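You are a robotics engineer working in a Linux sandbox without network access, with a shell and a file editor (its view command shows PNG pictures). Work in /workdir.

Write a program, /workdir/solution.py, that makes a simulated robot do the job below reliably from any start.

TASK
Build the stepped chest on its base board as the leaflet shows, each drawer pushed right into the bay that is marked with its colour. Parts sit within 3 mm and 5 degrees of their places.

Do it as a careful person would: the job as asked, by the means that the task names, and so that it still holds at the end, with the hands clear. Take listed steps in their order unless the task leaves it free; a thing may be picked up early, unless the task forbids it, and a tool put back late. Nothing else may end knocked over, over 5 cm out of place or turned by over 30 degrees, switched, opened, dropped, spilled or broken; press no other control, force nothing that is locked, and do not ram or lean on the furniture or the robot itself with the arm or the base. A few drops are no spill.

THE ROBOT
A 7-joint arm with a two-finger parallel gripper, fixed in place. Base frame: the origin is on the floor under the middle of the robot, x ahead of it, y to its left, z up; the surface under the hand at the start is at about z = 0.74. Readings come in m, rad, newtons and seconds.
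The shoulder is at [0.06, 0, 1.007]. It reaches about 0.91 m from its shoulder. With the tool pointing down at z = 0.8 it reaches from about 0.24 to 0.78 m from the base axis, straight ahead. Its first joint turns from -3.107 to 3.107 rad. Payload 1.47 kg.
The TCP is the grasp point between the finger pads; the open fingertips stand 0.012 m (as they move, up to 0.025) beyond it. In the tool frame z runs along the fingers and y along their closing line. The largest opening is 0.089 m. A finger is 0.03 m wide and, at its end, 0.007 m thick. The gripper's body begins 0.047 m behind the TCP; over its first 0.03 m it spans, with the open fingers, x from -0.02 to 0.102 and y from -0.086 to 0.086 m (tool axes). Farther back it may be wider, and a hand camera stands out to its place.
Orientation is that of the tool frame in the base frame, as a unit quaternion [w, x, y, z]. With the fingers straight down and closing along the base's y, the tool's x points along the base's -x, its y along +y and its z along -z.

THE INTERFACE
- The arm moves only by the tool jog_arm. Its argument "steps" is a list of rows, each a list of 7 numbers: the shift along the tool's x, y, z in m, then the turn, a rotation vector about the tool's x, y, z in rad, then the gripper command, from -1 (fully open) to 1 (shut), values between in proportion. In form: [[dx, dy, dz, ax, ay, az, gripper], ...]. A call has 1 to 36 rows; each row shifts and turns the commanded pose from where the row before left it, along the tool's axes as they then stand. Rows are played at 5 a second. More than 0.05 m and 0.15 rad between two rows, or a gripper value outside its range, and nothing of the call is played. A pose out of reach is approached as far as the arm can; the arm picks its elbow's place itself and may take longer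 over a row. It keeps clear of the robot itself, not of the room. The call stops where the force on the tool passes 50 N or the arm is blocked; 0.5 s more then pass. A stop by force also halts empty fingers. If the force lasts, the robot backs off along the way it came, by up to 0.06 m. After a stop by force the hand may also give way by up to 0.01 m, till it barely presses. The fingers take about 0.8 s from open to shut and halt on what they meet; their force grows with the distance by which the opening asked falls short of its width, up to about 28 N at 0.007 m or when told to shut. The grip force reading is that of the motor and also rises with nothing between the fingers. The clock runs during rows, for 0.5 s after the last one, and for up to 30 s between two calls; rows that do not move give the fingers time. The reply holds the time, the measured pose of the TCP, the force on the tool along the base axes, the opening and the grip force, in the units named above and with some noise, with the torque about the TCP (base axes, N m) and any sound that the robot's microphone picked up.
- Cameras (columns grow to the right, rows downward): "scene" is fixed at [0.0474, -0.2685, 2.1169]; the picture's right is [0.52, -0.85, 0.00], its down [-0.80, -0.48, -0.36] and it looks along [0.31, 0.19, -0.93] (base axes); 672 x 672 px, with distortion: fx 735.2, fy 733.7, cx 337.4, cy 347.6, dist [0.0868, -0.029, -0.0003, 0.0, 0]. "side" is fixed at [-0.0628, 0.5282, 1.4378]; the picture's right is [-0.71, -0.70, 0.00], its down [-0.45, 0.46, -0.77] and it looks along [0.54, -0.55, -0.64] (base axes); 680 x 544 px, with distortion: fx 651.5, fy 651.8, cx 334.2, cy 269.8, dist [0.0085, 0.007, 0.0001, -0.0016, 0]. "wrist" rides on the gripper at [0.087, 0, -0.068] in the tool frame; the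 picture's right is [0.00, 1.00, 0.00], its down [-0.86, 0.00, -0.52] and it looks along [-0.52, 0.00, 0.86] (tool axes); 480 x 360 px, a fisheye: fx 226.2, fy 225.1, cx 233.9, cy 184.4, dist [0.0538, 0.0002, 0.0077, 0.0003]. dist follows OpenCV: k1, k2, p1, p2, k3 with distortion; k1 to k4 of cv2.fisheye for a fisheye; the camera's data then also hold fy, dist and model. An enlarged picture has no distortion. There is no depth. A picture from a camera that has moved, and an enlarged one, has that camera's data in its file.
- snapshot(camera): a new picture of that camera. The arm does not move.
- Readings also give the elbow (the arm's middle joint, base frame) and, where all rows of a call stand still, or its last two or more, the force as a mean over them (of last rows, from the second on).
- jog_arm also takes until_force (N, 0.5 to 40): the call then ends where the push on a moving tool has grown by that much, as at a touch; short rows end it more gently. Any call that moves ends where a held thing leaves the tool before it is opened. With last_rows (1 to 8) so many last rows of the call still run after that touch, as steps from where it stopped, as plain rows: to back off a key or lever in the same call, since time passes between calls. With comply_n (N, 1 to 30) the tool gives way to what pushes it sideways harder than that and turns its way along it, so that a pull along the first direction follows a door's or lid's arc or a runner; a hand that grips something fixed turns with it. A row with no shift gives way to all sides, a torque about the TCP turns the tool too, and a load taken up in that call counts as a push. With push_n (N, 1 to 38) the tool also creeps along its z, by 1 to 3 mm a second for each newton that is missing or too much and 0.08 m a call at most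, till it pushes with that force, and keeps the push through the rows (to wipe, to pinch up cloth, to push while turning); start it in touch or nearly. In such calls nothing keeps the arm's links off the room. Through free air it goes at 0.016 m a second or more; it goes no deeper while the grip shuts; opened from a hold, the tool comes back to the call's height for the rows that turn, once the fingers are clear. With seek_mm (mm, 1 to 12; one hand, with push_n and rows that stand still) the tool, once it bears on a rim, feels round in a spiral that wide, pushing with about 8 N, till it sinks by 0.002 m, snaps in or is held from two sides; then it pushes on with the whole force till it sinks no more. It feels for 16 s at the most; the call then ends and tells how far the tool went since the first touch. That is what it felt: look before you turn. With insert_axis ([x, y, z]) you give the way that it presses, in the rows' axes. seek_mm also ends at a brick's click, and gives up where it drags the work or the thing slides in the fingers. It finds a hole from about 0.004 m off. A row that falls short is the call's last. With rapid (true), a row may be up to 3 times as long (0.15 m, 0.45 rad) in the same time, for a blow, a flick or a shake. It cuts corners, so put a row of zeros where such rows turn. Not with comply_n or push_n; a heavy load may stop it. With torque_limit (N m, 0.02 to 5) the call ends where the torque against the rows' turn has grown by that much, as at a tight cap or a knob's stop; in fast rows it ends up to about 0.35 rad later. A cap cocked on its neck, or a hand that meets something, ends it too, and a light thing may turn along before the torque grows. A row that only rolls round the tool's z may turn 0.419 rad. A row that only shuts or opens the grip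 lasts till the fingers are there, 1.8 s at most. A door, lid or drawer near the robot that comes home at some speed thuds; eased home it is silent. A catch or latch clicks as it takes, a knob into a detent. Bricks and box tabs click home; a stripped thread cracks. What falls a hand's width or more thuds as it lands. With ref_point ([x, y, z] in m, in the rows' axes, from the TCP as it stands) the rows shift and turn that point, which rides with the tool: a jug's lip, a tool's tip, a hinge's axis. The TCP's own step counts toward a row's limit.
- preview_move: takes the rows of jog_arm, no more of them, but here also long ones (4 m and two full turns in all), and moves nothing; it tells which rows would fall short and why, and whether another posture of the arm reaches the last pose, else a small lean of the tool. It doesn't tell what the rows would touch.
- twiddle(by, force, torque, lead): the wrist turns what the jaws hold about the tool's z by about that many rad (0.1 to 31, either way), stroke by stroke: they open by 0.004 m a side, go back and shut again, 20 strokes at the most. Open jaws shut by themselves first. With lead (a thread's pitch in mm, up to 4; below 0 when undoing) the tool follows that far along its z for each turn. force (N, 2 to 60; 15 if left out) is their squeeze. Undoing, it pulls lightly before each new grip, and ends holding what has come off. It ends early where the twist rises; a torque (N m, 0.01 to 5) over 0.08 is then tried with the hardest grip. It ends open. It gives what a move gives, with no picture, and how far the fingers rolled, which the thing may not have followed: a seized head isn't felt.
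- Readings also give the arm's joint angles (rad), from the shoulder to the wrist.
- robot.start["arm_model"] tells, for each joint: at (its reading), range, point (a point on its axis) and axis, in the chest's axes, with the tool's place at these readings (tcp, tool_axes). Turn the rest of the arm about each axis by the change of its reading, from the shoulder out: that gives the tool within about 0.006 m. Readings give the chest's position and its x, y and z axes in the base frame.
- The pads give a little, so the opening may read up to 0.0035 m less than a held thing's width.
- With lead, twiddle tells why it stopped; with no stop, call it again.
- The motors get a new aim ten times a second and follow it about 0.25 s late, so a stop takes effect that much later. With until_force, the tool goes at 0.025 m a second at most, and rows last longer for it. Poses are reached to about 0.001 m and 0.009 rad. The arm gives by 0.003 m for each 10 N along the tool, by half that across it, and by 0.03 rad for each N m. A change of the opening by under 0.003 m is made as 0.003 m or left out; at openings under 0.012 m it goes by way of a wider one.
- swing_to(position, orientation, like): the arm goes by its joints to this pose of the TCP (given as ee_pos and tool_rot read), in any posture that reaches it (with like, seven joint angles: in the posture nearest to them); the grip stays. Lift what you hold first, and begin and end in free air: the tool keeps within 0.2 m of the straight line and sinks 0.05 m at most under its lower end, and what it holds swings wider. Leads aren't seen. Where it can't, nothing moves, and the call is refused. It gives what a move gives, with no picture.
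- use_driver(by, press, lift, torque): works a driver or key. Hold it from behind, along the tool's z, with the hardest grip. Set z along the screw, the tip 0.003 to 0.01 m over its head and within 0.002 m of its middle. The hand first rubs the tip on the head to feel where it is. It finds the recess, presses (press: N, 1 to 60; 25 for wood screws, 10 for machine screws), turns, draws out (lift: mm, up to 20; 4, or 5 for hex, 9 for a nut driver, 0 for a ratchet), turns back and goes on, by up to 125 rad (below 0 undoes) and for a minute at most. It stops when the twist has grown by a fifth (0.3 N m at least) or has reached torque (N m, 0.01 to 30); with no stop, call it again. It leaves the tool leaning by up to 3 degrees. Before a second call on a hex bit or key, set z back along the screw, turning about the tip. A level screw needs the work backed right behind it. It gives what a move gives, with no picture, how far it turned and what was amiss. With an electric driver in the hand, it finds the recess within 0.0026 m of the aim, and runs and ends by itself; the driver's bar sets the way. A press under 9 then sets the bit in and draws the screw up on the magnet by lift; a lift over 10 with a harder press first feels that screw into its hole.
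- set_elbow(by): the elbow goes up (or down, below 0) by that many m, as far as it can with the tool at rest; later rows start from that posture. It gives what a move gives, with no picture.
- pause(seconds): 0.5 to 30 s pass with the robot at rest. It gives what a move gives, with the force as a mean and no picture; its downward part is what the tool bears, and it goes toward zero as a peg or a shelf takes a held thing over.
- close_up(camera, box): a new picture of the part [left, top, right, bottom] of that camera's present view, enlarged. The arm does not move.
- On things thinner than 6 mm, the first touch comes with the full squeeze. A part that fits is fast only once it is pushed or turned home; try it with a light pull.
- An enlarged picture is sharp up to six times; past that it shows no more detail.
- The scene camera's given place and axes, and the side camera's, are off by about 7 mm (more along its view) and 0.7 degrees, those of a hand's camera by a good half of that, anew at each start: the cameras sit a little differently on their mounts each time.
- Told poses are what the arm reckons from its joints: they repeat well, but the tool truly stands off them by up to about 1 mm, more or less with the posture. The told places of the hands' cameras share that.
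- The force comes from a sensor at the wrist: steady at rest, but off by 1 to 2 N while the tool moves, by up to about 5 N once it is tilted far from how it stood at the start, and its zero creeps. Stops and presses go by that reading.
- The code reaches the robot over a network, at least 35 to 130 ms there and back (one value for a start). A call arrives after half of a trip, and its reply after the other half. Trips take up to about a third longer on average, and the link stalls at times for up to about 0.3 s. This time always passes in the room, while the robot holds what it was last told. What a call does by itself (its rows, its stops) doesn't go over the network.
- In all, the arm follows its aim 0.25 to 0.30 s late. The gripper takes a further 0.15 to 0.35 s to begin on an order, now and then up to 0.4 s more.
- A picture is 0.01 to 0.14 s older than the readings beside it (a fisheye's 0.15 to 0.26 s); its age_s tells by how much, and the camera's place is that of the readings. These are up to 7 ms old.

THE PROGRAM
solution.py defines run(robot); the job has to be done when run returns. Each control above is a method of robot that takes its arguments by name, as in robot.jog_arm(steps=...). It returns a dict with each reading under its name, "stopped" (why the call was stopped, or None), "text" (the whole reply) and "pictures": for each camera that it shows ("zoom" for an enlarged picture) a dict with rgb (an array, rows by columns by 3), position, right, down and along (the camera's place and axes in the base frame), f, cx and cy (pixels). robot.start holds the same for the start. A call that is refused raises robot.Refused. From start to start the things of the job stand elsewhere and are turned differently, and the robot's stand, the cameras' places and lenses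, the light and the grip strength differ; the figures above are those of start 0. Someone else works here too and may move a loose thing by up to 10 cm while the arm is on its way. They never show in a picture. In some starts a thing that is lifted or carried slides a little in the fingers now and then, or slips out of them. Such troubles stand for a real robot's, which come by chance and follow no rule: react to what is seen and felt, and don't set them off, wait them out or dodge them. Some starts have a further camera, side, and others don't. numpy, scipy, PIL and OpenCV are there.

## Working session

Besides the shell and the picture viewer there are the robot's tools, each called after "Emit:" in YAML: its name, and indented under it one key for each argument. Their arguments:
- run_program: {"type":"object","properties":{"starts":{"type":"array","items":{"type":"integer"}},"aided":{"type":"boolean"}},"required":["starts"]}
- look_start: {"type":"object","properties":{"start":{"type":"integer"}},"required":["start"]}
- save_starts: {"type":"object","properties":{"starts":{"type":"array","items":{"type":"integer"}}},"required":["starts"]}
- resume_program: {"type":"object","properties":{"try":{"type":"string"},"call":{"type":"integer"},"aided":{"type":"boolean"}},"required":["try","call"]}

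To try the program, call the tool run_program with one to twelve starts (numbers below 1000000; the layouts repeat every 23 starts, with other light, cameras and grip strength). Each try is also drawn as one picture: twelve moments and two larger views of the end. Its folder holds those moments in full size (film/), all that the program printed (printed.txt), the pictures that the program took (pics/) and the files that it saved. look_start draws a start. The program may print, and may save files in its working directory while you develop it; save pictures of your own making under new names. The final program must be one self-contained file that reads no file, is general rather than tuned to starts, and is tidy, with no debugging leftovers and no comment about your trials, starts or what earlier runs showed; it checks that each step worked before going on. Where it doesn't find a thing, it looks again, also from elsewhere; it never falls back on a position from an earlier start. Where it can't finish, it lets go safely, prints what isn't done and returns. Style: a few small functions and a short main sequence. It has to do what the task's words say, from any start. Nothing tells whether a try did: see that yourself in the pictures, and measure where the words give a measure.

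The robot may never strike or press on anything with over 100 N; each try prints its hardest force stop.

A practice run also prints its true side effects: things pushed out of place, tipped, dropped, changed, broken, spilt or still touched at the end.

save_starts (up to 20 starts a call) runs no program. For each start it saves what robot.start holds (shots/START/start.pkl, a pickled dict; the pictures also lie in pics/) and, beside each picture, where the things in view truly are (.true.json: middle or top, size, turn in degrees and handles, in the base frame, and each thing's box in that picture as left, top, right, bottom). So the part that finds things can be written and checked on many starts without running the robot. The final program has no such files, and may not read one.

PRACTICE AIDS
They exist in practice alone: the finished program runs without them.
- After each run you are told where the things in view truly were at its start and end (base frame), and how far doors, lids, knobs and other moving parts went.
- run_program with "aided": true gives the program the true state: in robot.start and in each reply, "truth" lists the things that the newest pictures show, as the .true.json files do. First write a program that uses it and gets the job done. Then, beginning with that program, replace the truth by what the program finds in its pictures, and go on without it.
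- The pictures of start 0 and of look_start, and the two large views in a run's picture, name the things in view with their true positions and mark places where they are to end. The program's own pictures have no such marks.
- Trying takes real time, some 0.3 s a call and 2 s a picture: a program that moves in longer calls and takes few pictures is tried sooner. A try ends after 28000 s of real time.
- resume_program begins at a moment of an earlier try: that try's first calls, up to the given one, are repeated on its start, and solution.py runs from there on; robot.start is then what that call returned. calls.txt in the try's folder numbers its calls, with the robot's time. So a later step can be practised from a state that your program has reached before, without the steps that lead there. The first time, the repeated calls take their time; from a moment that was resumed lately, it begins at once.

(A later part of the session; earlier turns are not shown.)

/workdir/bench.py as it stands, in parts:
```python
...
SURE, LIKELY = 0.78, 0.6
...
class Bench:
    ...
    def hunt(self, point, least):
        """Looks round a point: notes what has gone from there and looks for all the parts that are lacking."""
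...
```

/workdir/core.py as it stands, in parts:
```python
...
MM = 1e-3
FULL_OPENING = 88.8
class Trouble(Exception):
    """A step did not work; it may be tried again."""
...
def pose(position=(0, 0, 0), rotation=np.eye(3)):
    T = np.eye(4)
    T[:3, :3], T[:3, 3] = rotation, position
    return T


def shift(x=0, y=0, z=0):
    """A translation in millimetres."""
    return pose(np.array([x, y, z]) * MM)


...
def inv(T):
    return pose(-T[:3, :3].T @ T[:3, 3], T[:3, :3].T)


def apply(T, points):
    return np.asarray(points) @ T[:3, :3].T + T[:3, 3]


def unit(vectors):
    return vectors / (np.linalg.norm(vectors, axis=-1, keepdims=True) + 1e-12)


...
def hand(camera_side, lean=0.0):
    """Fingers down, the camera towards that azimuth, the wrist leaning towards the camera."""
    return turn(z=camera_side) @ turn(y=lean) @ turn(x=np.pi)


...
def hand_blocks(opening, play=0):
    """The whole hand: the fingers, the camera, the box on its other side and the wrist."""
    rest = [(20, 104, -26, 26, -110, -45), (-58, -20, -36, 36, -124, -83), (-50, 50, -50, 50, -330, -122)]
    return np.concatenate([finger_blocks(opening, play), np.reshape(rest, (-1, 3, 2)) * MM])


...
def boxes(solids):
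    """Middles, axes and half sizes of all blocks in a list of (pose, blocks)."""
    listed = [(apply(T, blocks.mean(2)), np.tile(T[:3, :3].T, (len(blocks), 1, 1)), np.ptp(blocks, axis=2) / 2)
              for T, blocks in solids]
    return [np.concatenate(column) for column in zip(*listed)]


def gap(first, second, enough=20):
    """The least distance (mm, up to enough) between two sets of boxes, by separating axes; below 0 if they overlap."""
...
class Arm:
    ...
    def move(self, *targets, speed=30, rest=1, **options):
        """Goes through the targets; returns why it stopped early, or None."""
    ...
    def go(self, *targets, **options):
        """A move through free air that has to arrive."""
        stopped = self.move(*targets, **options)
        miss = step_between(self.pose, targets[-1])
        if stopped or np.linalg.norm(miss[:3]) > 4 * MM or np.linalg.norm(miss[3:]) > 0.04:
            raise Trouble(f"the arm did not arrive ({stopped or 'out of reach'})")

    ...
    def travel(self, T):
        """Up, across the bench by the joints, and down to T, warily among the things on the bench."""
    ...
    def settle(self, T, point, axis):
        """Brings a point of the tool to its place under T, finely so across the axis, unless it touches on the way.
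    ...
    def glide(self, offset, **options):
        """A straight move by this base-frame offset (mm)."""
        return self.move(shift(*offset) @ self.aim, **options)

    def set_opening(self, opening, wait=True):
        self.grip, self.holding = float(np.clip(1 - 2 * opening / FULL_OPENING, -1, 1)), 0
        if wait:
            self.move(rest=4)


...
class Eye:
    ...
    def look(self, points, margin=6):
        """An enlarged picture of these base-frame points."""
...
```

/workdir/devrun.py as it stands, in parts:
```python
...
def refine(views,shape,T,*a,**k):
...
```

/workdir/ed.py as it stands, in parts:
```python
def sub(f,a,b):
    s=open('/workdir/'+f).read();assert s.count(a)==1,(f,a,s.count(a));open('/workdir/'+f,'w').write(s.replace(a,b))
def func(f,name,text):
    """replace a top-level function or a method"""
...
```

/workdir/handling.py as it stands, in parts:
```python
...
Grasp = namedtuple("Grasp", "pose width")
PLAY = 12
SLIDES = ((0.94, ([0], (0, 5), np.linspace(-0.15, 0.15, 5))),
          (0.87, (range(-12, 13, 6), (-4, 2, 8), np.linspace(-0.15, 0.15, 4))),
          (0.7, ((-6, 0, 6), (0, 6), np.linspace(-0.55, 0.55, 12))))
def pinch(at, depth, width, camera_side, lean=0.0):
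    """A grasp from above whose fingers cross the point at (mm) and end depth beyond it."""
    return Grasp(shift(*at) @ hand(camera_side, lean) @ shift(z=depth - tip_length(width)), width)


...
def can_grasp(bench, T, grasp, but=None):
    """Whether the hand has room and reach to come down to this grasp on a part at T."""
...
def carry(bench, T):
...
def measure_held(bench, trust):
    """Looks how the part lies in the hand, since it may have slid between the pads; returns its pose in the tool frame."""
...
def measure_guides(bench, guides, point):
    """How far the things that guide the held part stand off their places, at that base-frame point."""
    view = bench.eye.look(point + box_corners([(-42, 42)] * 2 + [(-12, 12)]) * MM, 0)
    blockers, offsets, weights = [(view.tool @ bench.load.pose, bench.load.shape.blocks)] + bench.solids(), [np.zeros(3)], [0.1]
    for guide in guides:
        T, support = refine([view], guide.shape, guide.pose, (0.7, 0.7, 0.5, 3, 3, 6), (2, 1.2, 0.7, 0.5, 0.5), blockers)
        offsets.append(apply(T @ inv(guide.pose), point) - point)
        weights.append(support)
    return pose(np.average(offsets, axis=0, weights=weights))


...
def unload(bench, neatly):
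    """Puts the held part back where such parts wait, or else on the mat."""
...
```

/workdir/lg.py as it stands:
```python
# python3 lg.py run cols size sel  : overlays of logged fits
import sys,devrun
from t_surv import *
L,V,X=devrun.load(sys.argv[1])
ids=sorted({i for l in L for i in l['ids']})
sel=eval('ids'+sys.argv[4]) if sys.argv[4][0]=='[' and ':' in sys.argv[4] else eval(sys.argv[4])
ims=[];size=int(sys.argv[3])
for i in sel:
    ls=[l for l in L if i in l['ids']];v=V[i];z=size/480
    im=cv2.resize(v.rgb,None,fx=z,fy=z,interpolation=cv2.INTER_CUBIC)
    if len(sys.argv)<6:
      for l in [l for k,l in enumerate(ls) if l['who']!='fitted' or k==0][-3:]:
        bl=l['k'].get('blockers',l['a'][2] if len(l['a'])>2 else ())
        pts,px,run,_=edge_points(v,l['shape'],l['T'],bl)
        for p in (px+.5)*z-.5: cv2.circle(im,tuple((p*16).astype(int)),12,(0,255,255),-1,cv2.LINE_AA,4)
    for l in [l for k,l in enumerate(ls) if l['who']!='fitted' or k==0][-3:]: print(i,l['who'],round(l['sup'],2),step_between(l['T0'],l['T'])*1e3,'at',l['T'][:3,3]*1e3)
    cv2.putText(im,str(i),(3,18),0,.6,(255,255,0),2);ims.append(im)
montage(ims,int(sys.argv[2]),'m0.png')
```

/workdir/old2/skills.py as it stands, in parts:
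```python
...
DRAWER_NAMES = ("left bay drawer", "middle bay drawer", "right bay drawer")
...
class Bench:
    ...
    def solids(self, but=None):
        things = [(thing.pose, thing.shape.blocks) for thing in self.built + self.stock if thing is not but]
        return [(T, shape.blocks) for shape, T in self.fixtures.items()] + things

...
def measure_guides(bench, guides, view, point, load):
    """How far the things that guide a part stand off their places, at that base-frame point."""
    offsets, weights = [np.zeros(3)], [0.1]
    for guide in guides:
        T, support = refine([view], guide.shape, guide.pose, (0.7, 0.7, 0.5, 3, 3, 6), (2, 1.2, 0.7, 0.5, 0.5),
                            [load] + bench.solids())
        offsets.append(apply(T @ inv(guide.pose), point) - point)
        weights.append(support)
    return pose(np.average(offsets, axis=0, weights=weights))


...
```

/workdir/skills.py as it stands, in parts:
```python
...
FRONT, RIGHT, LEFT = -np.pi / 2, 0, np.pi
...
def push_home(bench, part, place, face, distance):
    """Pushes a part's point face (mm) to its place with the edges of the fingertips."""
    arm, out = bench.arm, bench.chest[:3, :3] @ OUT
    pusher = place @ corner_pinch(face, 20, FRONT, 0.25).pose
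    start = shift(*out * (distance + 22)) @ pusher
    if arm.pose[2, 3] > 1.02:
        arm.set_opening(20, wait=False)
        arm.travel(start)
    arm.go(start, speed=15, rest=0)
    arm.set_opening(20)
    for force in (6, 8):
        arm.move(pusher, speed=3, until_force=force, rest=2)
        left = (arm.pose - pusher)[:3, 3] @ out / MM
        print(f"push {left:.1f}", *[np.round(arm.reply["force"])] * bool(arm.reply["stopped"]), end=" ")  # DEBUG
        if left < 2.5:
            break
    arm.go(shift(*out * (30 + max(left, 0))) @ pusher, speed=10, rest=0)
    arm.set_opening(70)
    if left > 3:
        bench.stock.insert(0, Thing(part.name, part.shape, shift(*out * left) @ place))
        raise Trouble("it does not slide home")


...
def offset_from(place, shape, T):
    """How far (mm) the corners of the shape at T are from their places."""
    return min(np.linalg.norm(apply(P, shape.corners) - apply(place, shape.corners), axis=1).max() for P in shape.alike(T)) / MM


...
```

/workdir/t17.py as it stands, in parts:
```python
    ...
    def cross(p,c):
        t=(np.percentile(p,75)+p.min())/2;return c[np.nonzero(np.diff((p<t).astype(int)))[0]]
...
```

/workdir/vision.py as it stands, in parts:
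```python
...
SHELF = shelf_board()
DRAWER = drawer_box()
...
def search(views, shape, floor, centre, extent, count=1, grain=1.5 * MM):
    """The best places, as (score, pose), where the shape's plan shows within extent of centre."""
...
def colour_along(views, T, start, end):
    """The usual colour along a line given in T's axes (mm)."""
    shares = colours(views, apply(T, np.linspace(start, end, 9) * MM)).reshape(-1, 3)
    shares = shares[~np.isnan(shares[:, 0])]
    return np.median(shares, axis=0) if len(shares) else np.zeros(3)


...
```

Emit:
run_program:
  starts: [2,7,8,9,10,11]

```text
start 2: the program ran to its end; ended at 1346 s after 767 calls; force stops 0; side effects: none; picture: runs/028_start2/film.png
truly, at the start (base frame, m): tall end upright middle [0.667, 0.249, 0.819], turned -71.0 degrees; tall inner upright middle [0.701, 0.153, 0.819], turned -71.0 degrees; medium upright middle [0.651, 0.294, 0.797], turned -71.0 degrees; short upright middle [0.683, 0.202, 0.775], turned -71.0 degrees; tall back panel middle [0.621, -0.237, 0.807], turned -85.0 degrees; medium back panel middle [0.615, -0.168, 0.787], turned -85.0 degrees; short back panel middle [0.628, -0.307, 0.775], turned -85.0 degrees; wide top board middle [0.323, 0.389, 0.764], turned -90.0 degrees; narrow top board middle [0.323, 0.285, 0.764], turned -90.0 degrees; narrow top board middle [0.324, 0.192, 0.764], turned -90.0 degrees; crest strip middle [0.634, -0.377, 0.77], turned -85.0 degrees; blue chest drawer middle [0.498, -0.231, 0.758], turned -109.0 degrees; shelf board middle [0.438, 0.476, 0.763], turned -65.0 degrees; blue chest drawer middle [0.355, -0.119, 0.758], turned -124.0 degrees; shelf board middle [0.474, 0.399, 0.763], turned -65.0 degrees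; blue chest drawer middle [0.363, -0.325, 0.758], turned 57.0 degrees
truly, at the end (base frame, m): tall end upright middle [0.516, 0.156, 0.819], turned -90.0 degrees; tall inner upright middle [0.516, 0.097, 0.819], turned -90.0 degrees; medium upright middle [0.516, 0.039, 0.797], turned -90.0 degrees; short upright middle [0.516, -0.016, 0.775], turned -90.0 degrees; tall back panel middle [0.553, 0.128, 0.821], turned -90.0 degrees; medium back panel middle [0.553, 0.07, 0.799], turned -90.0 degrees; short back panel middle [0.553, 0.013, 0.777], turned -90.0 degrees; wide top board middle [0.515, 0.127, 0.888], turned -90.0 degrees; narrow top board middle [0.516, 0.008, 0.8], turned -90.0 degrees; narrow top board middle [0.516, 0.064, 0.844], turned -91.0 degrees; crest strip middle [0.543, 0.127, 0.9], turned -90.0 degrees; blue chest drawer middle [0.505, 0.127, 0.776], turned -90.0 degrees; shelf board middle [0.511, 0.127, 0.799], turned -90.0 degrees; blue chest drawer middle [0.503, 0.127, 0.82], turned -90.0 degrees; shelf board middle [0.511, 0.127, 0.843], turned 90.0 degrees; blue chest drawer middle [0.505, 0.127, 0.864], turned -90.0 degrees
built 20 | shelf board: it slipped out of the fingers @322  | shelf board: it slipped out of the fingers @365  | left bay drawer: it slipped out of the fingers @575  [] cpu 84

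start 7: the program ran to its end; ended at 947 s after 552 calls; force stops 0; side effects: none; picture: runs/028_start7/film.png
truly, at the start (base frame, m): tall end upright middle [0.759, 0.162, 0.819], turned -80.0 degrees; tall inner upright middle [0.778, 0.062, 0.819], turned -80.0 degrees; medium upright middle [0.751, 0.209, 0.797], turned -80.0 degrees; short upright middle [0.768, 0.113, 0.775], turned -80.0 degrees; tall back panel middle [0.652, -0.364, 0.807], turned -94.0 degrees; medium back panel middle [0.657, -0.294, 0.787], turned -94.0 degrees; short back panel middle [0.648, -0.434, 0.775], turned -94.0 degrees; wide top board middle [0.389, 0.229, 0.764], turned -86.0 degrees; narrow top board middle [0.397, 0.126, 0.764], turned -86.0 degrees; narrow top board middle [0.403, 0.034, 0.764], turned -86.0 degrees; crest strip middle [0.643, -0.504, 0.77], turned -94.0 degrees; blue chest drawer middle [0.539, -0.386, 0.758], turned -85.0 degrees; shelf board middle [0.583, 0.288, 0.763], turned -75.0 degrees; blue chest drawer middle [0.43, -0.258, 0.758], turned -88.0 degrees; shelf board middle [0.605, 0.206, 0.763], turned -75.0 degrees; blue chest drawer middle [0.395, -0.493, 0.758], turned 158.0 degrees
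truly, at the end (base frame, m): tall end upright middle [0.565, 0.005, 0.824], turned -89.0 degrees; tall inner upright middle [0.566, -0.053, 0.824], turned -89.0 degrees; medium upright middle [0.564, -0.111, 0.802], turned -90.0 degrees; short upright middle [0.563, -0.165, 0.78], turned -89.0 degrees; tall back panel middle [0.603, -0.023, 0.822], turned -89.0 degrees; medium back panel middle [0.601, -0.08, 0.8], turned -89.0 degrees; short back panel middle [0.599, -0.137, 0.778], turned 91.0 degrees; wide top board middle [0.573, -0.023, 0.893], turned -89.0 degrees; narrow top board middle [0.57, -0.086, 0.849], turned -90.0 degrees; narrow top board middle [0.566, -0.142, 0.805], turned -90.0 degrees; crest strip middle [0.643, -0.504, 0.77], turned -94.0 degrees; blue chest drawer middle [0.539, -0.386, 0.758], turned -85.0 degrees; shelf board middle [0.447, -0.032, 0.755], turned -92.0 degrees; blue chest drawer middle [0.43, -0.258, 0.758], turned -88.0 degrees; shelf board middle [0.558, -0.023, 0.805], turned -89.0 degrees; blue chest drawer middle [0.395, -0.493, 0.758], turned 158.0 degrees
built 11 | shelf board: it is not seen in its place @401  | shelf board: it is not seen in its place @490  ['TROUBLE it lies where the hand cannot get at it'] cpu 66

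start 8: the program ran to its end; ended at 1094 s after 624 calls; force stops 0; side effects: none; picture: runs/028_start8/film.png
truly, at the start (base frame, m): tall end upright middle [0.692, 0.076, 0.819], turned -54.0 degrees; tall inner upright middle [0.751, -0.007, 0.819], turned -54.0 degrees; medium upright middle [0.664, 0.115, 0.797], turned -54.0 degrees; short upright middle [0.721, 0.035, 0.775], turned -54.0 degrees; tall back panel middle [0.658, -0.327, 0.807], turned -100.0 degrees; medium back panel middle [0.67, -0.258, 0.787], turned -100.0 degrees; short back panel middle [0.646, -0.396, 0.775], turned -100.0 degrees; wide top board middle [0.367, 0.189, 0.764], turned -102.0 degrees; narrow top board middle [0.346, 0.088, 0.764], turned -102.0 degrees; narrow top board middle [0.328, -0.003, 0.764], turned -102.0 degrees; crest strip middle [0.634, -0.465, 0.77], turned -100.0 degrees; blue chest drawer middle [0.523, -0.404, 0.758], turned -93.0 degrees; shelf board middle [0.509, 0.233, 0.763], turned -103.0 degrees; blue chest drawer middle [0.361, -0.304, 0.758], turned -80.0 degrees; shelf board middle [0.489, 0.15, 0.763], turned -103.0 degrees; blue chest drawer middle [0.371, -0.556, 0.758], turned 61.0 degrees
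truly, at the end (base frame, m): tall end upright middle [0.516, -0.045, 0.819], turned -90.0 degrees; tall inner upright middle [0.516, -0.104, 0.819], turned -90.0 degrees; medium upright middle [0.516, -0.161, 0.797], turned -90.0 degrees; short upright middle [0.516, -0.216, 0.775], turned -90.0 degrees; tall back panel middle [0.553, -0.073, 0.821], turned -90.0 degrees; medium back panel middle [0.553, -0.13, 0.799], turned -90.0 degrees; short back panel middle [0.553, -0.187, 0.777], turned -90.0 degrees; wide top board middle [0.516, -0.073, 0.888], turned -90.0 degrees; narrow top board middle [0.516, -0.136, 0.844], turned -90.0 degrees; narrow top board middle [0.516, -0.193, 0.8], turned -90.0 degrees; crest strip middle [0.544, -0.074, 0.9], turned -90.0 degrees; blue chest drawer middle [0.504, -0.073, 0.82], turned -90.0 degrees; shelf board middle [0.512, -0.13, 0.799], turned -90.0 degrees; blue chest drawer middle [0.505, -0.073, 0.776], turned -90.0 degrees; shelf board middle [0.51, -0.074, 0.799], turned -90.0 degrees; blue chest drawer middle [0.504, -0.073, 0.864], turned -89.0 degrees
built 20 | left bay drawer: it slipped out of the fingers @396  [] cpu 56

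start 9: the program ran to its end; ended at 1014 s after 578 calls; force stops 0; side effects: none; picture: runs/028_start9/film.png
truly, at the start (base frame, m): tall end upright middle [0.718, 0.119, 0.819], turned -68.0 degrees; tall inner upright middle [0.756, 0.024, 0.819], turned -68.0 degrees; medium upright middle [0.7, 0.163, 0.797], turned -68.0 degrees; short upright middle [0.737, 0.072, 0.775], turned -68.0 degrees; tall back panel middle [0.6, -0.383, 0.807], turned -86.0 degrees; medium back panel middle [0.596, -0.314, 0.787], turned -86.0 degrees; short back panel middle [0.605, -0.453, 0.775], turned -86.0 degrees; wide top board middle [0.358, 0.309, 0.764], turned -93.0 degrees; narrow top board middle [0.353, 0.206, 0.764], turned -93.0 degrees; narrow top board middle [0.349, 0.113, 0.764], turned -93.0 degrees; crest strip middle [0.61, -0.523, 0.77], turned -86.0 degrees; blue chest drawer middle [0.492, -0.354, 0.758], turned -89.0 degrees; shelf board middle [0.477, 0.262, 0.763], turned -60.0 degrees; blue chest drawer middle [0.387, -0.235, 0.758], turned -101.0 degrees; shelf board middle [0.52, 0.189, 0.763], turned -60.0 degrees; blue chest drawer middle [0.41, -0.489, 0.758], turned -87.0 degrees
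truly, at the end (base frame, m): tall end upright middle [0.516, 0.006, 0.819], turned -90.0 degrees; tall inner upright middle [0.516, -0.053, 0.819], turned -90.0 degrees; medium upright middle [0.516, -0.11, 0.797], turned -90.0 degrees; short upright middle [0.516, -0.165, 0.775], turned -90.0 degrees; tall back panel middle [0.553, -0.023, 0.821], turned -90.0 degrees; medium back panel middle [0.553, -0.08, 0.799], turned -90.0 degrees; short back panel middle [0.553, -0.137, 0.777], turned -90.0 degrees; wide top board middle [0.516, -0.023, 0.888], turned -90.0 degrees; narrow top board middle [0.516, -0.142, 0.8], turned -90.0 degrees; narrow top board middle [0.516, -0.085, 0.844], turned -90.0 degrees; crest strip middle [0.544, -0.023, 0.9], turned -90.0 degrees; blue chest drawer middle [0.505, -0.023, 0.776], turned -90.0 degrees; shelf board middle [0.511, -0.023, 0.843], turned -90.0 degrees; blue chest drawer middle [0.504, -0.023, 0.82], turned -90.0 degrees; shelf board middle [0.51, -0.023, 0.799], turned -90.0 degrees; blue chest drawer middle [0.505, -0.023, 0.864], turned -90.0 degrees
built 20 |  [] cpu 44

start 10: the program ran to its end; ended at 50 s after 31 calls; force stops 0; side effects: none; picture: runs/028_start10/film.png
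truly, at the start (base frame, m): tall end upright middle [0.741, 0.358, 0.819], turned -110.0 degrees; tall inner upright middle [0.707, 0.262, 0.819], turned -110.0 degrees; medium upright middle [0.758, 0.404, 0.797], turned -110.0 degrees; short upright middle [0.725, 0.311, 0.775], turned -110.0 degrees; tall back panel middle [0.61, -0.2, 0.807], turned -90.0 degrees; medium back panel middle [0.61, -0.13, 0.787], turned -90.0 degrees; short back panel middle [0.61, -0.27, 0.775], turned -90.0 degrees; wide top board middle [0.378, 0.487, 0.764], turned -90.0 degrees; narrow top board middle [0.379, 0.384, 0.764], turned -90.0 degrees; narrow top board middle [0.379, 0.291, 0.764], turned -90.0 degrees; crest strip middle [0.61, -0.34, 0.77], turned -90.0 degrees; blue chest drawer middle [0.497, -0.213, 0.758], turned -99.0 degrees; shelf board middle [0.499, 0.487, 0.763], turned -90.0 degrees; blue chest drawer middle [0.342, -0.001, 0.758], turned 54.0 degrees; shelf board middle [0.499, 0.402, 0.763], turned -90.0 degrees; blue chest drawer middle [0.395, -0.346, 0.758], turned 79.0 degrees
truly, at the end (base frame, m): tall end upright middle [0.741, 0.358, 0.819], turned -110.0 degrees; tall inner upright middle [0.707, 0.262, 0.819], turned -110.0 degrees; medium upright middle [0.758, 0.404, 0.797], turned -110.0 degrees; short upright middle [0.725, 0.311, 0.775], turned -110.0 degrees; tall back panel middle [0.61, -0.2, 0.807], turned -90.0 degrees; medium back panel middle [0.61, -0.13, 0.787], turned -90.0 degrees; short back panel middle [0.61, -0.27, 0.775], turned -90.0 degrees; wide top board middle [0.378, 0.487, 0.764], turned -90.0 degrees; narrow top board middle [0.379, 0.384, 0.764], turned -90.0 degrees; narrow top board middle [0.379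, 0.291, 0.764], turned -90.0 degrees; crest strip middle [0.61, -0.34, 0.77], turned -90.0 degrees; blue chest drawer middle [0.497, -0.213, 0.758], turned -99.0 degrees; shelf board middle [0.499, 0.487, 0.763], turned -90.0 degrees; blue chest drawer middle [0.342, -0.001, 0.758], turned 54.0 degrees; shelf board middle [0.499, 0.402, 0.763], turned -90.0 degrees; blue chest drawer middle [0.395, -0.346, 0.758], turned 79.0 degrees
built 0 |  ['TROUBLE a place is out of reach'] cpu 16

start 11: the program ran to its end; ended at 1288 s after 730 calls; force stops 0; side effects: none; picture: runs/028_start11/film.png
truly, at the start (base frame, m): tall end upright middle [0.669, 0.181, 0.819], turned -96.0 degrees; tall inner upright middle [0.658, 0.08, 0.819], turned -96.0 degrees; medium upright middle [0.674, 0.229, 0.797], turned -96.0 degrees; short upright middle [0.663, 0.132, 0.775], turned -96.0 degrees; tall back panel middle [0.632, -0.372, 0.807], turned -85.0 degrees; medium back panel middle [0.625, -0.302, 0.787], turned -85.0 degrees; short back panel middle [0.638, -0.442, 0.775], turned -85.0 degrees; wide top board middle [0.368, 0.327, 0.764], turned -98.0 degrees; narrow top board middle [0.354, 0.224, 0.764], turned -98.0 degrees; narrow top board middle [0.342, 0.132, 0.764], turned -98.0 degrees; crest strip middle [0.645, -0.512, 0.77], turned -85.0 degrees; blue chest drawer middle [0.531, -0.364, 0.758], turned -95.0 degrees; shelf board middle [0.479, 0.346, 0.763], turned -86.0 degrees; blue chest drawer middle [0.385, -0.284, 0.758], turned -68.0 degrees; shelf board middle [0.484, 0.261, 0.763], turned -86.0 degrees; blue chest drawer middle [0.354, -0.455, 0.758], turned -112.0 degrees
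truly, at the end (base frame, m): tall end upright middle [0.516, 0.005, 0.819], turned -90.0 degrees; tall inner upright middle [0.516, -0.054, 0.819], turned -90.0 degrees; medium upright middle [0.516, -0.111, 0.797], turned -90.0 degrees; short upright middle [0.516, -0.166, 0.775], turned -90.0 degrees; tall back panel middle [0.553, -0.023, 0.821], turned -90.0 degrees; medium back panel middle [0.553, -0.08, 0.799], turned 90.0 degrees; short back panel middle [0.553, -0.137, 0.777], turned 90.0 degrees; wide top board middle [0.516, -0.024, 0.888], turned -90.0 degrees; narrow top board middle [0.516, -0.143, 0.8], turned -90.0 degrees; narrow top board middle [0.516, -0.086, 0.844], turned -90.0 degrees; crest strip middle [0.545, -0.024, 0.9], turned -90.0 degrees; blue chest drawer middle [0.505, -0.024, 0.82], turned -90.0 degrees; shelf board middle [0.511, -0.023, 0.799], turned -90.0 degrees; blue chest drawer middle [0.505, -0.023, 0.776], turned -90.0 degrees; shelf board middle [0.512, -0.023, 0.843], turned -90.0 degrees; blue chest drawer middle [0.505, -0.024, 0.864], turned -90.0 degrees
built 20 | medium back panel: it slipped out of the fingers @174  | middle bay drawer: it slipped out of the fingers @617  [] cpu 82
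```

```bash
cd /workdir; cat runs/028_start10/dbg.txt; echo; tail -n 6 runs/028_start7/dbg.txt | cut -c1-600; awk '$1>=352 && $1<=402' runs/028_start7/trace.txt | cut -c1-220 | sed 's/ q[-0-9. ]* w/ w/'
```

```text
TROUBLE a place is out of reach
cpx@ 31
cpu 16

shelf boa 0.95 c18h0 held 0.98 push 0.6 ok 1.00 0.6 cp11@339 v61
shelf boa 0.95 c18h40 held 1.00 push 0.4 ok 0.39 0.2hunt0 0.94 exam 0.83 0.90 0.90 0.83 0.83 0.83 [ -53. -102.   11.] [0.01, -0.15, 0.99] 
!! shelf board: it is not seen in its place @401 w70.4 [ -57. -175.  312.] shelf boa 1.00 c23h0 held 0.98 push 0.5 ok 0.34 0.0gone shelf board hunt2 0.99 exam 0.91 0.74 0.74 0.91 0.92 0.92 [ -48. -119.   -3.] [-0.01, 0.17, 0.99] exam 0.25 0.25 0.25 0.25 0.21 0.22 [-57.  -4.  85.] [0.0, -0.0, 1.0] 
!! shelf board: it is not seen in its place @490 w69.6 [ -61. -100.  312.] hunt3 0.53 hunt4 0.53 hunt5 0.93 exam 1.00 1.00 1.00 1.00 0.54 0.96 [-57.  -2.  56.] [-0.08, -0.01, -1.0] TROUBLE it lies where the hand cannot get at it
cpx@ 552
cpu 66
353 jog_arm fit_shelf/insert/dropping p[423.9 -21.5 855.9] w52.8 F[-0.6  0.2 -0.6]  
354 jog_arm fit_shelf/insert/settle p[430.2 -22.9 856.7] w52.8 F[-0.3 -0.3 -0.6]  
355 jog_arm insert/settle/dropping p[430.1 -23.1 855.4] w52.8 F[-0.6  0.  -0.6]  
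356 jog_arm insert/settle/dropping p[430.8 -21.7 855.5] w52.8 F[-0.2 -0.2 -0.8]  
357 jog_arm insert/settle/dropping p[430.3 -23.1 856.8] w52.8 F[-0.5 -0.1 -0.6]  
358 jog_arm insert/settle/dropping p[430.9 -21.7 856.5] w52.8 F[-0.3 -0.2 -0.6]  
359 jog_arm insert/settle/dropping p[430.4 -23.1 855.5] w52.8 F[-0.2  0.1 -0.7]  
360 jog_arm insert/settle/dropping p[430.5 -23.1 856.5] w52.8 F[-0.4 -0.1 -0.3]  
361 jog_arm fit_shelf/insert/glide p[437.5 -23.2 857.3] w52.8 F[-3.3 -0.1  0.8]  
362 jog_arm fit_shelf/insert/glide p[492.9 -23.  856.5] w52.8 F[-1.7 -0.2  0. ]  
363 jog_arm fit_shelf/let_go/set_opening p[492.9 -23.  856.5] w60.8 F[-0.5 -0.2 -0.4]  
364 jog_arm fit_shelf/let_go/glide p[467.8 -22.8 856.5] w60.8 F[-0.1 -0.2 -0.5]  
365 jog_arm fit_shelf/push_home/dropping p[456.9 -22.9 860.8] w60.8 F[-0.5  0.  -0.4]  
366 jog_arm fit_shelf/push_home/set_opening p[457.  -22.8 861. ] w20.8 F[-0.4 -0.1  0. ]  
367 jog_arm fit/fit_shelf/push_home p[499.  -23.  861.6] w20.8 F[-0.6 -0.1 -0.2]  
368 jog_arm fit_shelf/push_home/dropping p[468.8 -22.8 861.6] w20.8 F[-0.4 -0.1 -0.1]  
369 jog_arm fit_shelf/push_home/set_opening p[468.7 -22.8 861.5] w70.4 F[-0.5 -0.2 -0.3]  
371 jog_arm hunt/look_around/travel p[ 468.2  -21.9 1070.3] w70.4 F[-0.1 -0.6 -0.3]  
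372 swing_to look_around/travel/swing p[ 527.3  -21.8 1070.4] w70.4 F[-0.6 -0.3 -0.6]  
373 jog_arm look_around/travel/dropping p[ 526.6  -21.7 1069.6] w70.4 F[-0.1 -0.1 -0.5]  
375 swing_to look_around/travel/swing p[ 520.7 -149.4 1070.1] w70.4 F[-0.5  0.  -0.3]  
376 jog_arm look_around/travel/dropping p[ 520.2 -149.1 1070.1] w70.4 F[-1.   0.  -0.2]  
378 swing_to look_around/travel/swing p[ 610.3  -25.2 1070.8] w70.4 F[ 0.1 -0.7  0.2]  
379 jog_arm look_around/travel/dropping p[ 608.5  -25.2 1069.1] w70.4 F[-0.2 -0.9  0.3]  
381 swing_to look_around/travel/swing p[ 530.7  105.8 1070.5] w70.4 F[-0.6 -0.3 -0.2]  
382 jog_arm look_around/travel/dropping p[ 531.1  105.1 1069.2] w70.4 F[-0.3 -0.6 -0.2]  
384 swing_to look_around/travel/swing p[ 463.7  -19.7 1069.3] w70.4 F[0.1 0.  0.2]  
385 jog_arm look_around/travel/dropping p[ 463.6  -19.8 1071. ] w70.4 F[-0.1  0.   0.2]  
387 swing_to look_around/travel/swing p[ 429.3  -24.4 1070.2] w70.4 F[-0.5 -0.3 -0.2]  
388 jog_arm look_around/travel/dropping p[ 429.1  -24.5 1070.2] w70.4 F[-0.3 -0.2 -0.3]  
390 swing_to look_around/travel/swing p[ 420.7 -151.4 1070.2] w70.4 F[-0.8  0.  -0.5]  
391 jog_arm look_around/travel/dropping p[ 421.6 -151.  1069.2] w70.4 F[-0.8 -0.3 -0.6]  
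393 swing_to look_around/travel/swing p[ 546.5  -30.  1069.3] w70.4 F[-0.1 -0.6  0.3]  
394 jog_arm look_around/travel/dropping p[ 547.3  -31.8 1070.9] w70.4 F[ 0.  -0.8  0. ]  
396 swing_to look_around/travel/swing p[ 436.3  102.6 1070.4] w70.4 F[-0.4 -0.2  0. ]  
397 jog_arm look_around/travel/dropping p[ 434.9  102.9 1069.8] w70.4 F[-0.2 -0.9 -0.4]  
399 swing_to look_around/travel/swing p[ 390.4  -22.8 1069.7] w70.4 F[-0.4 -0.5  0.1]  
400 jog_arm look_around/travel/dropping p[ 388.9  -23.4 1070.6] w70.4 F[-0.4 -0.4 -0.2]  
402 jog_arm fit/back_off/set_opening p[ 389.   -23.4 1070.6] w78.4 F[-0.3 -0.4 -0.2]  
```

View /workdir/runs/028_start7/film.png

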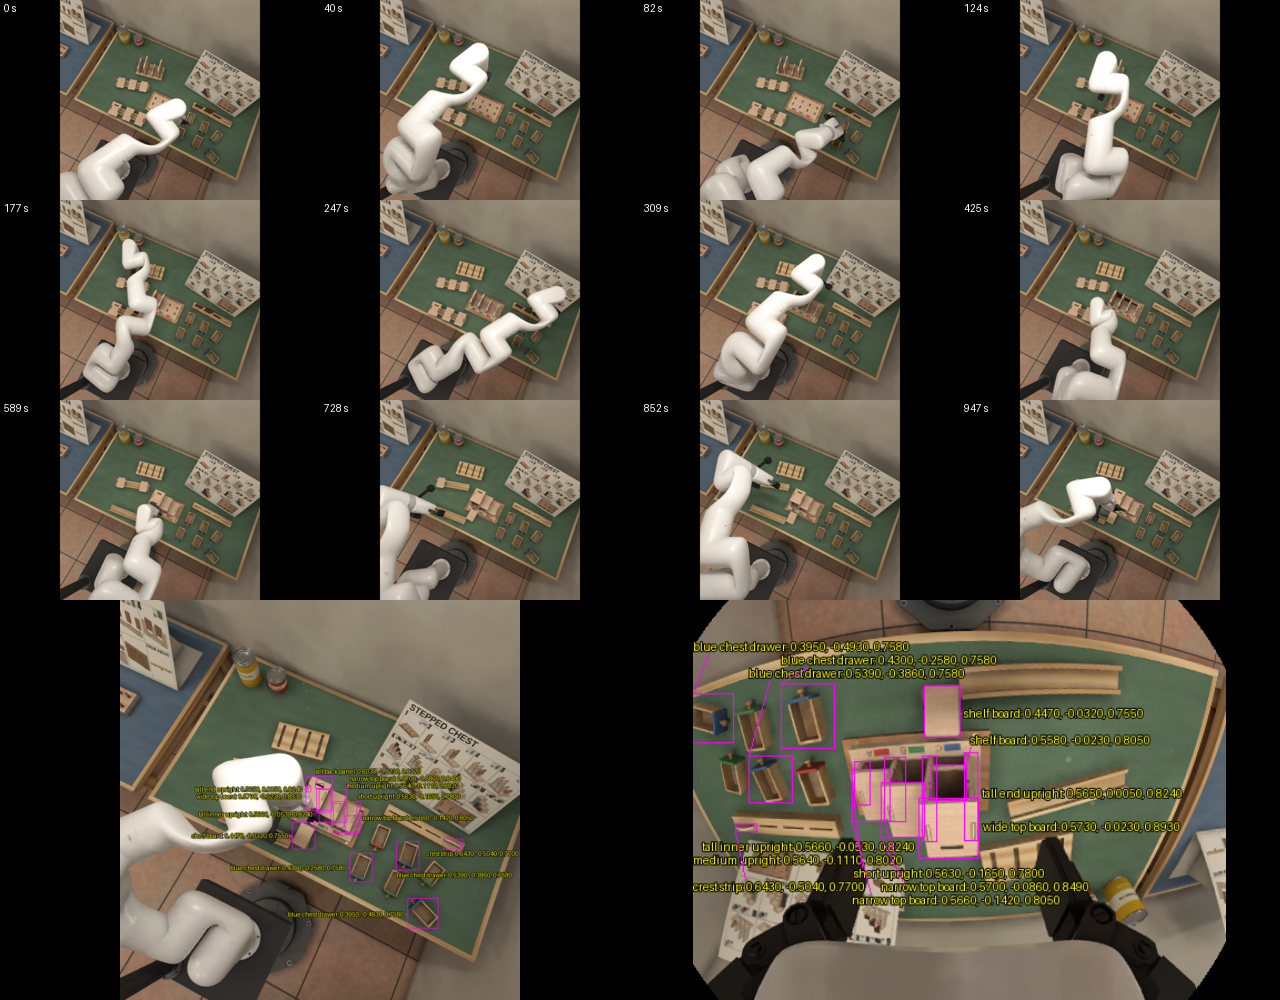

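```bash
cd /workdir; python3 lg.py 028_start7 3 520 '[58,59,60,62,63,64]'; awk '$1>=325 && $1<=352' runs/028_start7/trace.txt | cut -c1-220 | sed 's/ q[-0-9. ]* w/ w/' | tail -n 22; python3 - <<'E'
import re,glob
for f in sorted(glob.glob('runs/02[678]_start*/trace.txt')):
    o=[]
    for l in open(f):
        if re.search(r'fit_(shelf|drawer)/(insert/glide|push_home p)',l):
            F=list(map(float,re.search(r'F\[(.*?)\]',l).group(1).split()))
            if F[0]<-1.3: o.append((l.split()[0],'s' if 'shelf' in l else 'd','P' if 'push_home' in l else '',F))
    print(f[5:15],o)
E
```

```text
58 fitted 0.98 [ 0.2  0.1 -0.2 -2.3  0.  -1.9] at [466.5 -23.4 797.4]
59 measure_guides 0.91 [-0.4 -0.1 -0.   0.2 -0.2 -2. ] at [564.1   5.4 758.3]
59 measure_guides 0.89 [-0.8 -0.  -0.2  0.1 -0.4  0.9] at [564.  -51.2 758.2]
60 check 1.0 [-0.  -0.4 -0.4 -0.1 -0.   0.1] at [559.2 -23.5 796. ]
62 fitted 1.0 [ 0.1 -0.1 -0.1 -0.   1.5 -2.5] at [465.7 -22.8 840.4]
63 measure_guides 0.58 [-0.6 -0.   0.1 -0.1 -1.  -2. ] at [564.1   5.6 758.5]
63 measure_guides 0.7 [-0.5  0.1 -0.  -0.  -0.3  0.7] at [564.1 -51.5 758.3]
64 check 0.39 [ 0.  -0.1 -0.1  0.3  0.  -0.2] at [559.5 -23.5 840.3]
326 jog_arm insert/settle/dropping p[432.2 -21.6 812.2] w52.8 F[-0.4  0.  -0.3]  
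327 jog_arm insert/settle/dropping p[432.7 -22.6 813.4] w52.8 F[-0.3 -0.1 -0.4]  
328 jog_arm insert/settle/dropping p[432.6 -22.6 813.3] w52.8 F[-0.4  0.1 -0.2]  
329 jog_arm insert/settle/dropping p[432.7 -22.4 812.3] w52.8 F[-0.4  0.2 -0.1]  
330 jog_arm fit_shelf/insert/glide p[438.8 -22.5 812.2] w52.8 F[-0.4 -0.1 -0.4]  
331 jog_arm fit_shelf/insert/glide p[493.1 -22.8 813.1] w52.8 F[-0.6  0.1 -1.1]  
332 jog_arm fit_shelf/let_go/set_opening p[493.1 -22.8 813.1] w60.8 F[-0.7  0.  -0.5]  
333 jog_arm fit_shelf/let_go/glide p[467.8 -22.6 813. ] w60.8 F[-0.2  0.  -0.3]  
334 jog_arm fit_shelf/push_home/dropping p[457.5 -23.4 818.3] w60.8 F[-0.5  0.5 -0.6]  
335 jog_arm fit_shelf/push_home/set_opening p[457.3 -23.5 818.3] w20.4 F[-0.4  0.2 -0.6]  
336 jog_arm fit/fit_shelf/push_home p[498.8 -24.1 818.8] w20.4 F[-0.7  0.  -0.6]  
337 jog_arm fit_shelf/push_home/dropping p[467.8 -24.1 818.9] w20.4 F[-0.5 -0.1 -0.4]  
338 jog_arm fit_shelf/push_home/set_opening p[468.2 -23.8 818.9] w70.0 F[-0.4  0.  -0.7]  
340 jog_arm take/grip/travel p[ 469.2  -22.8 1070.1] w65.2 F[-0.2 -0.3  0. ]  
341 swing_to grip/travel/swing p[ 583.4  111.  1070.8] w65.2 F[-0.1 -0.5  0. ]  
342 jog_arm grip/travel/dropping p[582.  111.4 919.4] w65.2 F[-0.5  0.   0.1]  
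343 jog_arm grip/travel/dropping p[582.4 111.2 825.7] w65.2 F[-0.4  0.4 -0.1]  
345 jog_arm take/grip/dropping p[582.5 111.6 806.5] w65.2 F[-0.3  0.  -0.2]  
346 jog_arm fit_shelf/take/grip p[582.  111.6 775.9] w65.2 F[-0.4 -0.1 -0.3]  
347 jog_arm take/grip/set_opening p[581.9 111.6 776. ] w52.8 F[-0.5 -0.1 -0.2]  
348 jog_arm take/grip/dropping p[581.6 111.2 801.2] w52.8 F[-0.4 -0.1 -0.3]  
350 jog_arm insert/carry/dropping p[418.9 -22.4 856. ] w52.8 F[-0.7 -0.1 -0.6]  
026_start0 [('379', 'd', 'P', [-1.8, -0.3, 0.3]), ('530', 'd', '', [-1.6, -1.3, -0.7]), ('537', 'd', '', [-6.1, -1.1, 1.6]), ('544', 'd', '', [-6.0, -1.0, 1.7]), ('551', 'd', '', [-5.1, -1.3, 1.6]), ('558', 'd', '', [-2.9, -0.8, 0.3]), ('565', 'd', '', [-1.4, -1.2, -0.6])]
026_start1 []
026_start2 []
026_start3 [('828', 'd', 'P', [-1.8, 0.6, -1.6])]
026_start5 []
026_start6 []
027_start0 [('407', 'd', 'P', [-2.6, -0.5, 1.0])]
027_start2 []
027_start5 [('603', 'd', 'P', [-1.6, -0.9, -0.8])]
027_start6 []
027_start7 [('599', 'd', '', [-1.4, -0.3, -2.2])]
027_start8 [('473', 'd', 'P', [-3.1, -0.1, -0.1]), ('653', 'd', 'P', [-3.0, 0.6, -0.4]), ('715', 'd', 'P', [-2.1, 0.5, -0.6])]
028_start1 []
028_start1 [('513', 'd', 'P', [-2.6, -0.3, 1.2]), ('699', 'd', 'P', [-1.6, -1.1, 1.5])]
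028_start2 [('687', 'd', 'P', [-2.0, 0.0, -0.4])]
028_start7 [('361', 's', '', [-3.3, -0.1, 0.8]), ('362', 's', '', [-1.7, -0.2, 0.0]), ('436', 's', '', [-2.1, 0.1, -0.2])]
028_start8 [('542', 'd', 'P', [-2.0, -0.6, 0.0])]
028_start9 []
```

View /workdir/m0.png

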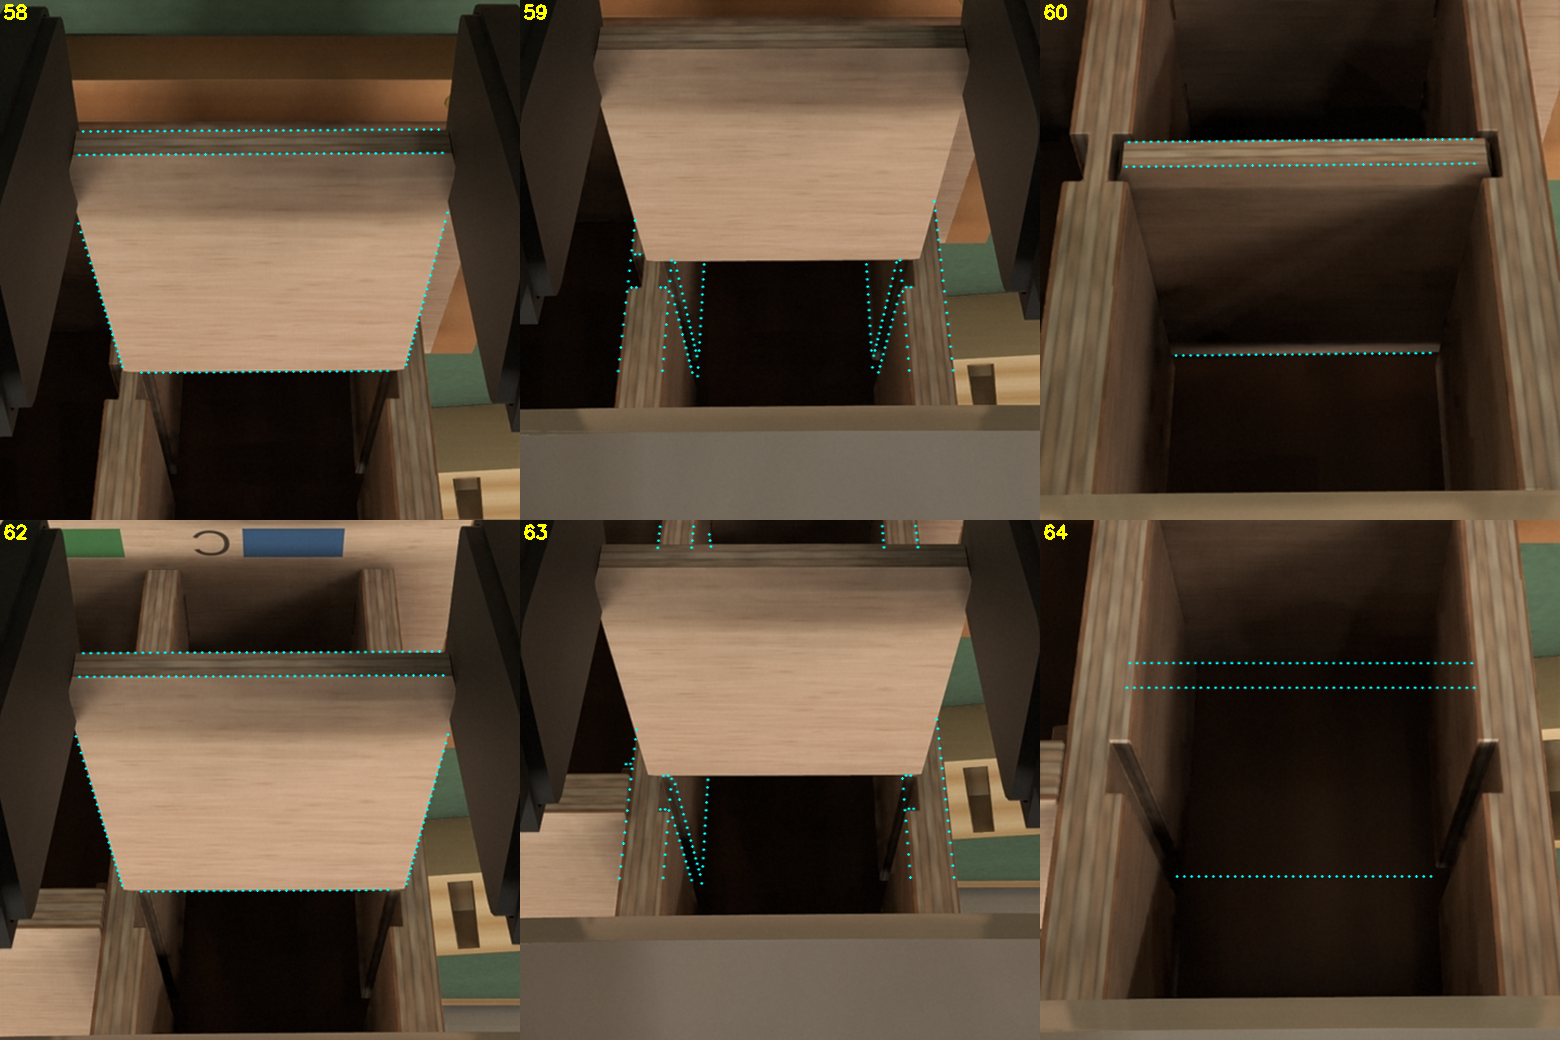

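```bash
cd /workdir; python3 - <<'E'
from ed import *
sub('handling.py','''    blockers, offsets, weights = [(view.tool @ bench.load.pose, bench.load.shape.blocks)] + bench.solids(), [np.zeros(3)], [0.1]
    for guide in guides:
''','''    offsets, weights = [np.zeros(3)], [0.1]
    for guide in guides:
        blockers = [(view.tool @ bench.load.pose, bench.load.shape.blocks)] + bench.solids(guide)
''')
func('handling.py','insert','''
def line_up(bench, goal, lead, way):
    """Brings the held part to goal, and looks once more whether it has slid meanwhile; returns its pose in the hand."""
    for _ in range(3):
        load = bench.load
        bench.arm.settle(goal @ inv(load.pose), apply(load.pose, lead), way)
        if np.linalg.norm(apply(measure_held(bench, 0.06), lead) - apply(load.pose, lead)) < 0.8 * MM:
            bench.load = load
            break
        print("again", end=" ")  # DEBUG
    return bench.load.pose


def insert(bench, place, guides, axis, lead, entry, stop, aside=(0, 0, 0)):
    """Moves the held part in against the axis until it is stop (mm) short of its place.
    Its point lead meets the guides entry (mm) short of the place; it is first measured that far aside from there."""
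    arm, axis = bench.arm, np.array(axis)
    way, lead, tail = place[:3, :3] @ axis, np.array(lead) * MM, (lead + axis * (entry - stop)) * MM
    mouth, stand = apply(place @ shift(*axis * entry), lead), place @ shift(*axis * (entry + 14) + aside)
    force = 5 if abs(way[2]) > 0.5 else TIPPING_FORCE
    carry(bench, stand @ inv(bench.load.pose))
    for trust, nudge in ((0.06, 0), (0.03, 0), (0.06, 1.2), (0.06, -1.2), (0.06, 2.4), (0.06, -2.4)):
        held = measure_held(bench, trust)
        goal = shift(*nudge * np.cross(way, arm.pose[:3, 1])) @ measure_guides(bench, guides, mouth) @ place
        room = gap(boxes([(goal @ shift(*axis * stop) @ inv(held), hand_blocks(arm.opening))]), boxes(bench.solids()))
        if room < -1: print(f"room {room:.1f}", end=" ")  # DEBUG
        if room < -4:
            raise Trouble("it lies wrongly in the hand")
        arm.go(goal @ shift(*axis * (entry + 10)) @ inv(held), rest=0)
        held = line_up(bench, goal @ shift(*axis * (entry + 2)), lead, way)

        def to_go(point, short):
            return (apply(goal, point) - apply(arm.pose @ held, point)) / MM + way * short
        if not arm.press(way * (to_go(lead, max(entry - 5, stop)) @ way), 1.5, force):
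            for _ in range(3):
                if not arm.press(to_go(tail, stop), 4, 1.7 * force):
                    break
        left = -to_go(lead, stop) @ way
        if left > 2 or arm.reply["stopped"]: print(f"left {left:.1f}", *[np.round(arm.reply["force"])] * bool(arm.reply["stopped"]), end=" ")  # DEBUG
        if left < np.clip(entry / 2 + 1, 4.8, 10) or not guides:
            return
        arm.glide(way * (to_go(lead, entry + 8) @ way), speed=5)
        arm.go(stand @ inv(held), speed=15, rest=2)
    raise Trouble("it did not go in")
''')
sub('handling.py','PLAY = 12\n','PLAY = 12\nTIPPING_FORCE = 1.6\n')
sub('core.py','''    def set_opening(''','''    def press(self, offset, speed, force):
        """A glide that ends where it meets this force (N); returns whether it did."""
        before = np.array(self.reply["force"])
        stopped = self.glide(offset, speed=speed, rest=2, until_force=force)
        return bool(stopped) or (before - self.reply["force"]) @ unit(offset) > force

    def set_opening(''')
sub('skills.py','for force in (6, 8):','for force in (2.5, 5):')
func('skills.py','check','''
def in_place(bench, name, shape, place):
    """Looks whether such a part sits in that place; a drawer is told by the colour of its front."""
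    spread = (0.7, 0.5, 0.3, 3, 3, 10) if shape in (SHELF, DRAWER) else (1, 1, 2, 20, 20, 20)
    view = bench.eye.look(apply(place, shape.corners), 10)
    T, support = refine([view], shape, place, spread, (2, 1.2, 0.7, 0.7), bench.solids(beside=place))
    print(f"ok {support:.2f} {offset_from(place, shape, T):.1f}", end=" ")  # DEBUG
    if shape is DRAWER:
        differences = np.linalg.norm(bench.marks - colour_along([view], place, (-20, 0, 8), (20, 0, 8)), axis=1)
        print(differences.round(), end="")  # DEBUG
        return DRAWER_NAMES[differences.argmin()] == name
    return support > (0.85 if shape in TOPS else 0.6) and offset_from(place, shape, T) < 3


def reseat(bench):
    """If the wide top board shows that the carcass has been tipped, presses all the top boards down at the front."""
    arm, tops = bench.arm, [thing for thing in bench.built[::-1] if thing.shape in TOPS]
    for top in tops * (len(tops) == 3):
        fingertips = pinch((0, -30, 8), 0, 0, FRONT)
        if can_grasp(bench, shift(z=15) @ top.pose, fingertips):
            arm.set_opening(0, wait=False)
            arm.travel(shift(z=50) @ top.pose @ fingertips.pose)
            if top is tops[0] and in_place(bench, *top):
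                return
            arm.press(np.array([0, 0, -52]), 4, 12)
            print("pressed", (arm.pose - top.pose @ fingertips.pose)[:3, 3] * 1e3, end=" ")  # DEBUG
''')
sub('skills.py','bench.solids(beside=place)','[solid for solid in bench.solids() if solid[0] is not place]')
func('skills.py','back_off','''
def back_off(bench, part, place):
    """After a mishap: puts down what is still held, or takes the empty fingers away and looks round there."""
    arm = bench.arm
    bench.last_seen = arm.pose[:3, 3]
    if arm.holding:
        unload(bench, neatly=arm.dice.random() < 0.7)
    else:
        arm.set_opening(arm.opening + 8)
        arm.move(arm.aim @ shift(z=-30), speed=10, until_force=10)
    if np.linalg.norm((bench.last_seen - place[:3, 3])[:2]) < 0.15:
        reseat(bench)
    arm.set_opening(FULL_OPENING, wait=False)
    bench.hunt(bench.last_seen, SURE)
''')
E
grep -n "def fit(" -A 22 skills.py
```

```text
169:def fit(bench, part):
170-    """Fits one part, and tries again from wherever it has got to if that goes wrong."""
171-    place = bench.chest @ shift(*part.place)
172-    for attempt in range(12):
173-        try:
174-            if attempt:
175-                back_off(bench)
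176-            if not already_there(bench, part, place):
177-                part.fit(bench, part, place)
178-                check(bench, part, place)
179-            bench.wanted.remove(part)
180-            bench.built.append(Thing(part.name, part.shape, place))
181-            return
182-        except (Trouble, bench.arm.robot.Refused) as trouble:
183-            print(f"\n!! {part.name}: {trouble} @{bench.arm.robot.n} w{bench.arm.opening:.1f}", (apply(inv(bench.chest), bench.arm.pose[:3, 3]) * 1e3).round(), end=" ")  # DEBUG
184-            continue
185-    raise Lost("it could not be fitted")
186-
187-
188-PLAN = [Part(name, shape, (x, 0, 0), fit_upright) for (name, shape), x in zip(UPRIGHTS.items(), COLUMNS)]
189-PLAN += [Part(name, shape, (x, 37.3, 0), fit_panel) for (name, shape), x in zip(PANELS.items(), BAYS)]
190-PLAN += [Part("narrow top board", NARROW_TOP, (BAYS[bay] + 5.55, 0, ROOFS[bay]), fit_narrow_top) for bay in (2, 1)]
191-PLAN += [Part("wide top board", WIDE_TOP, (BAYS[0], 0, ROOFS[0]), fit_wide_top)]
```

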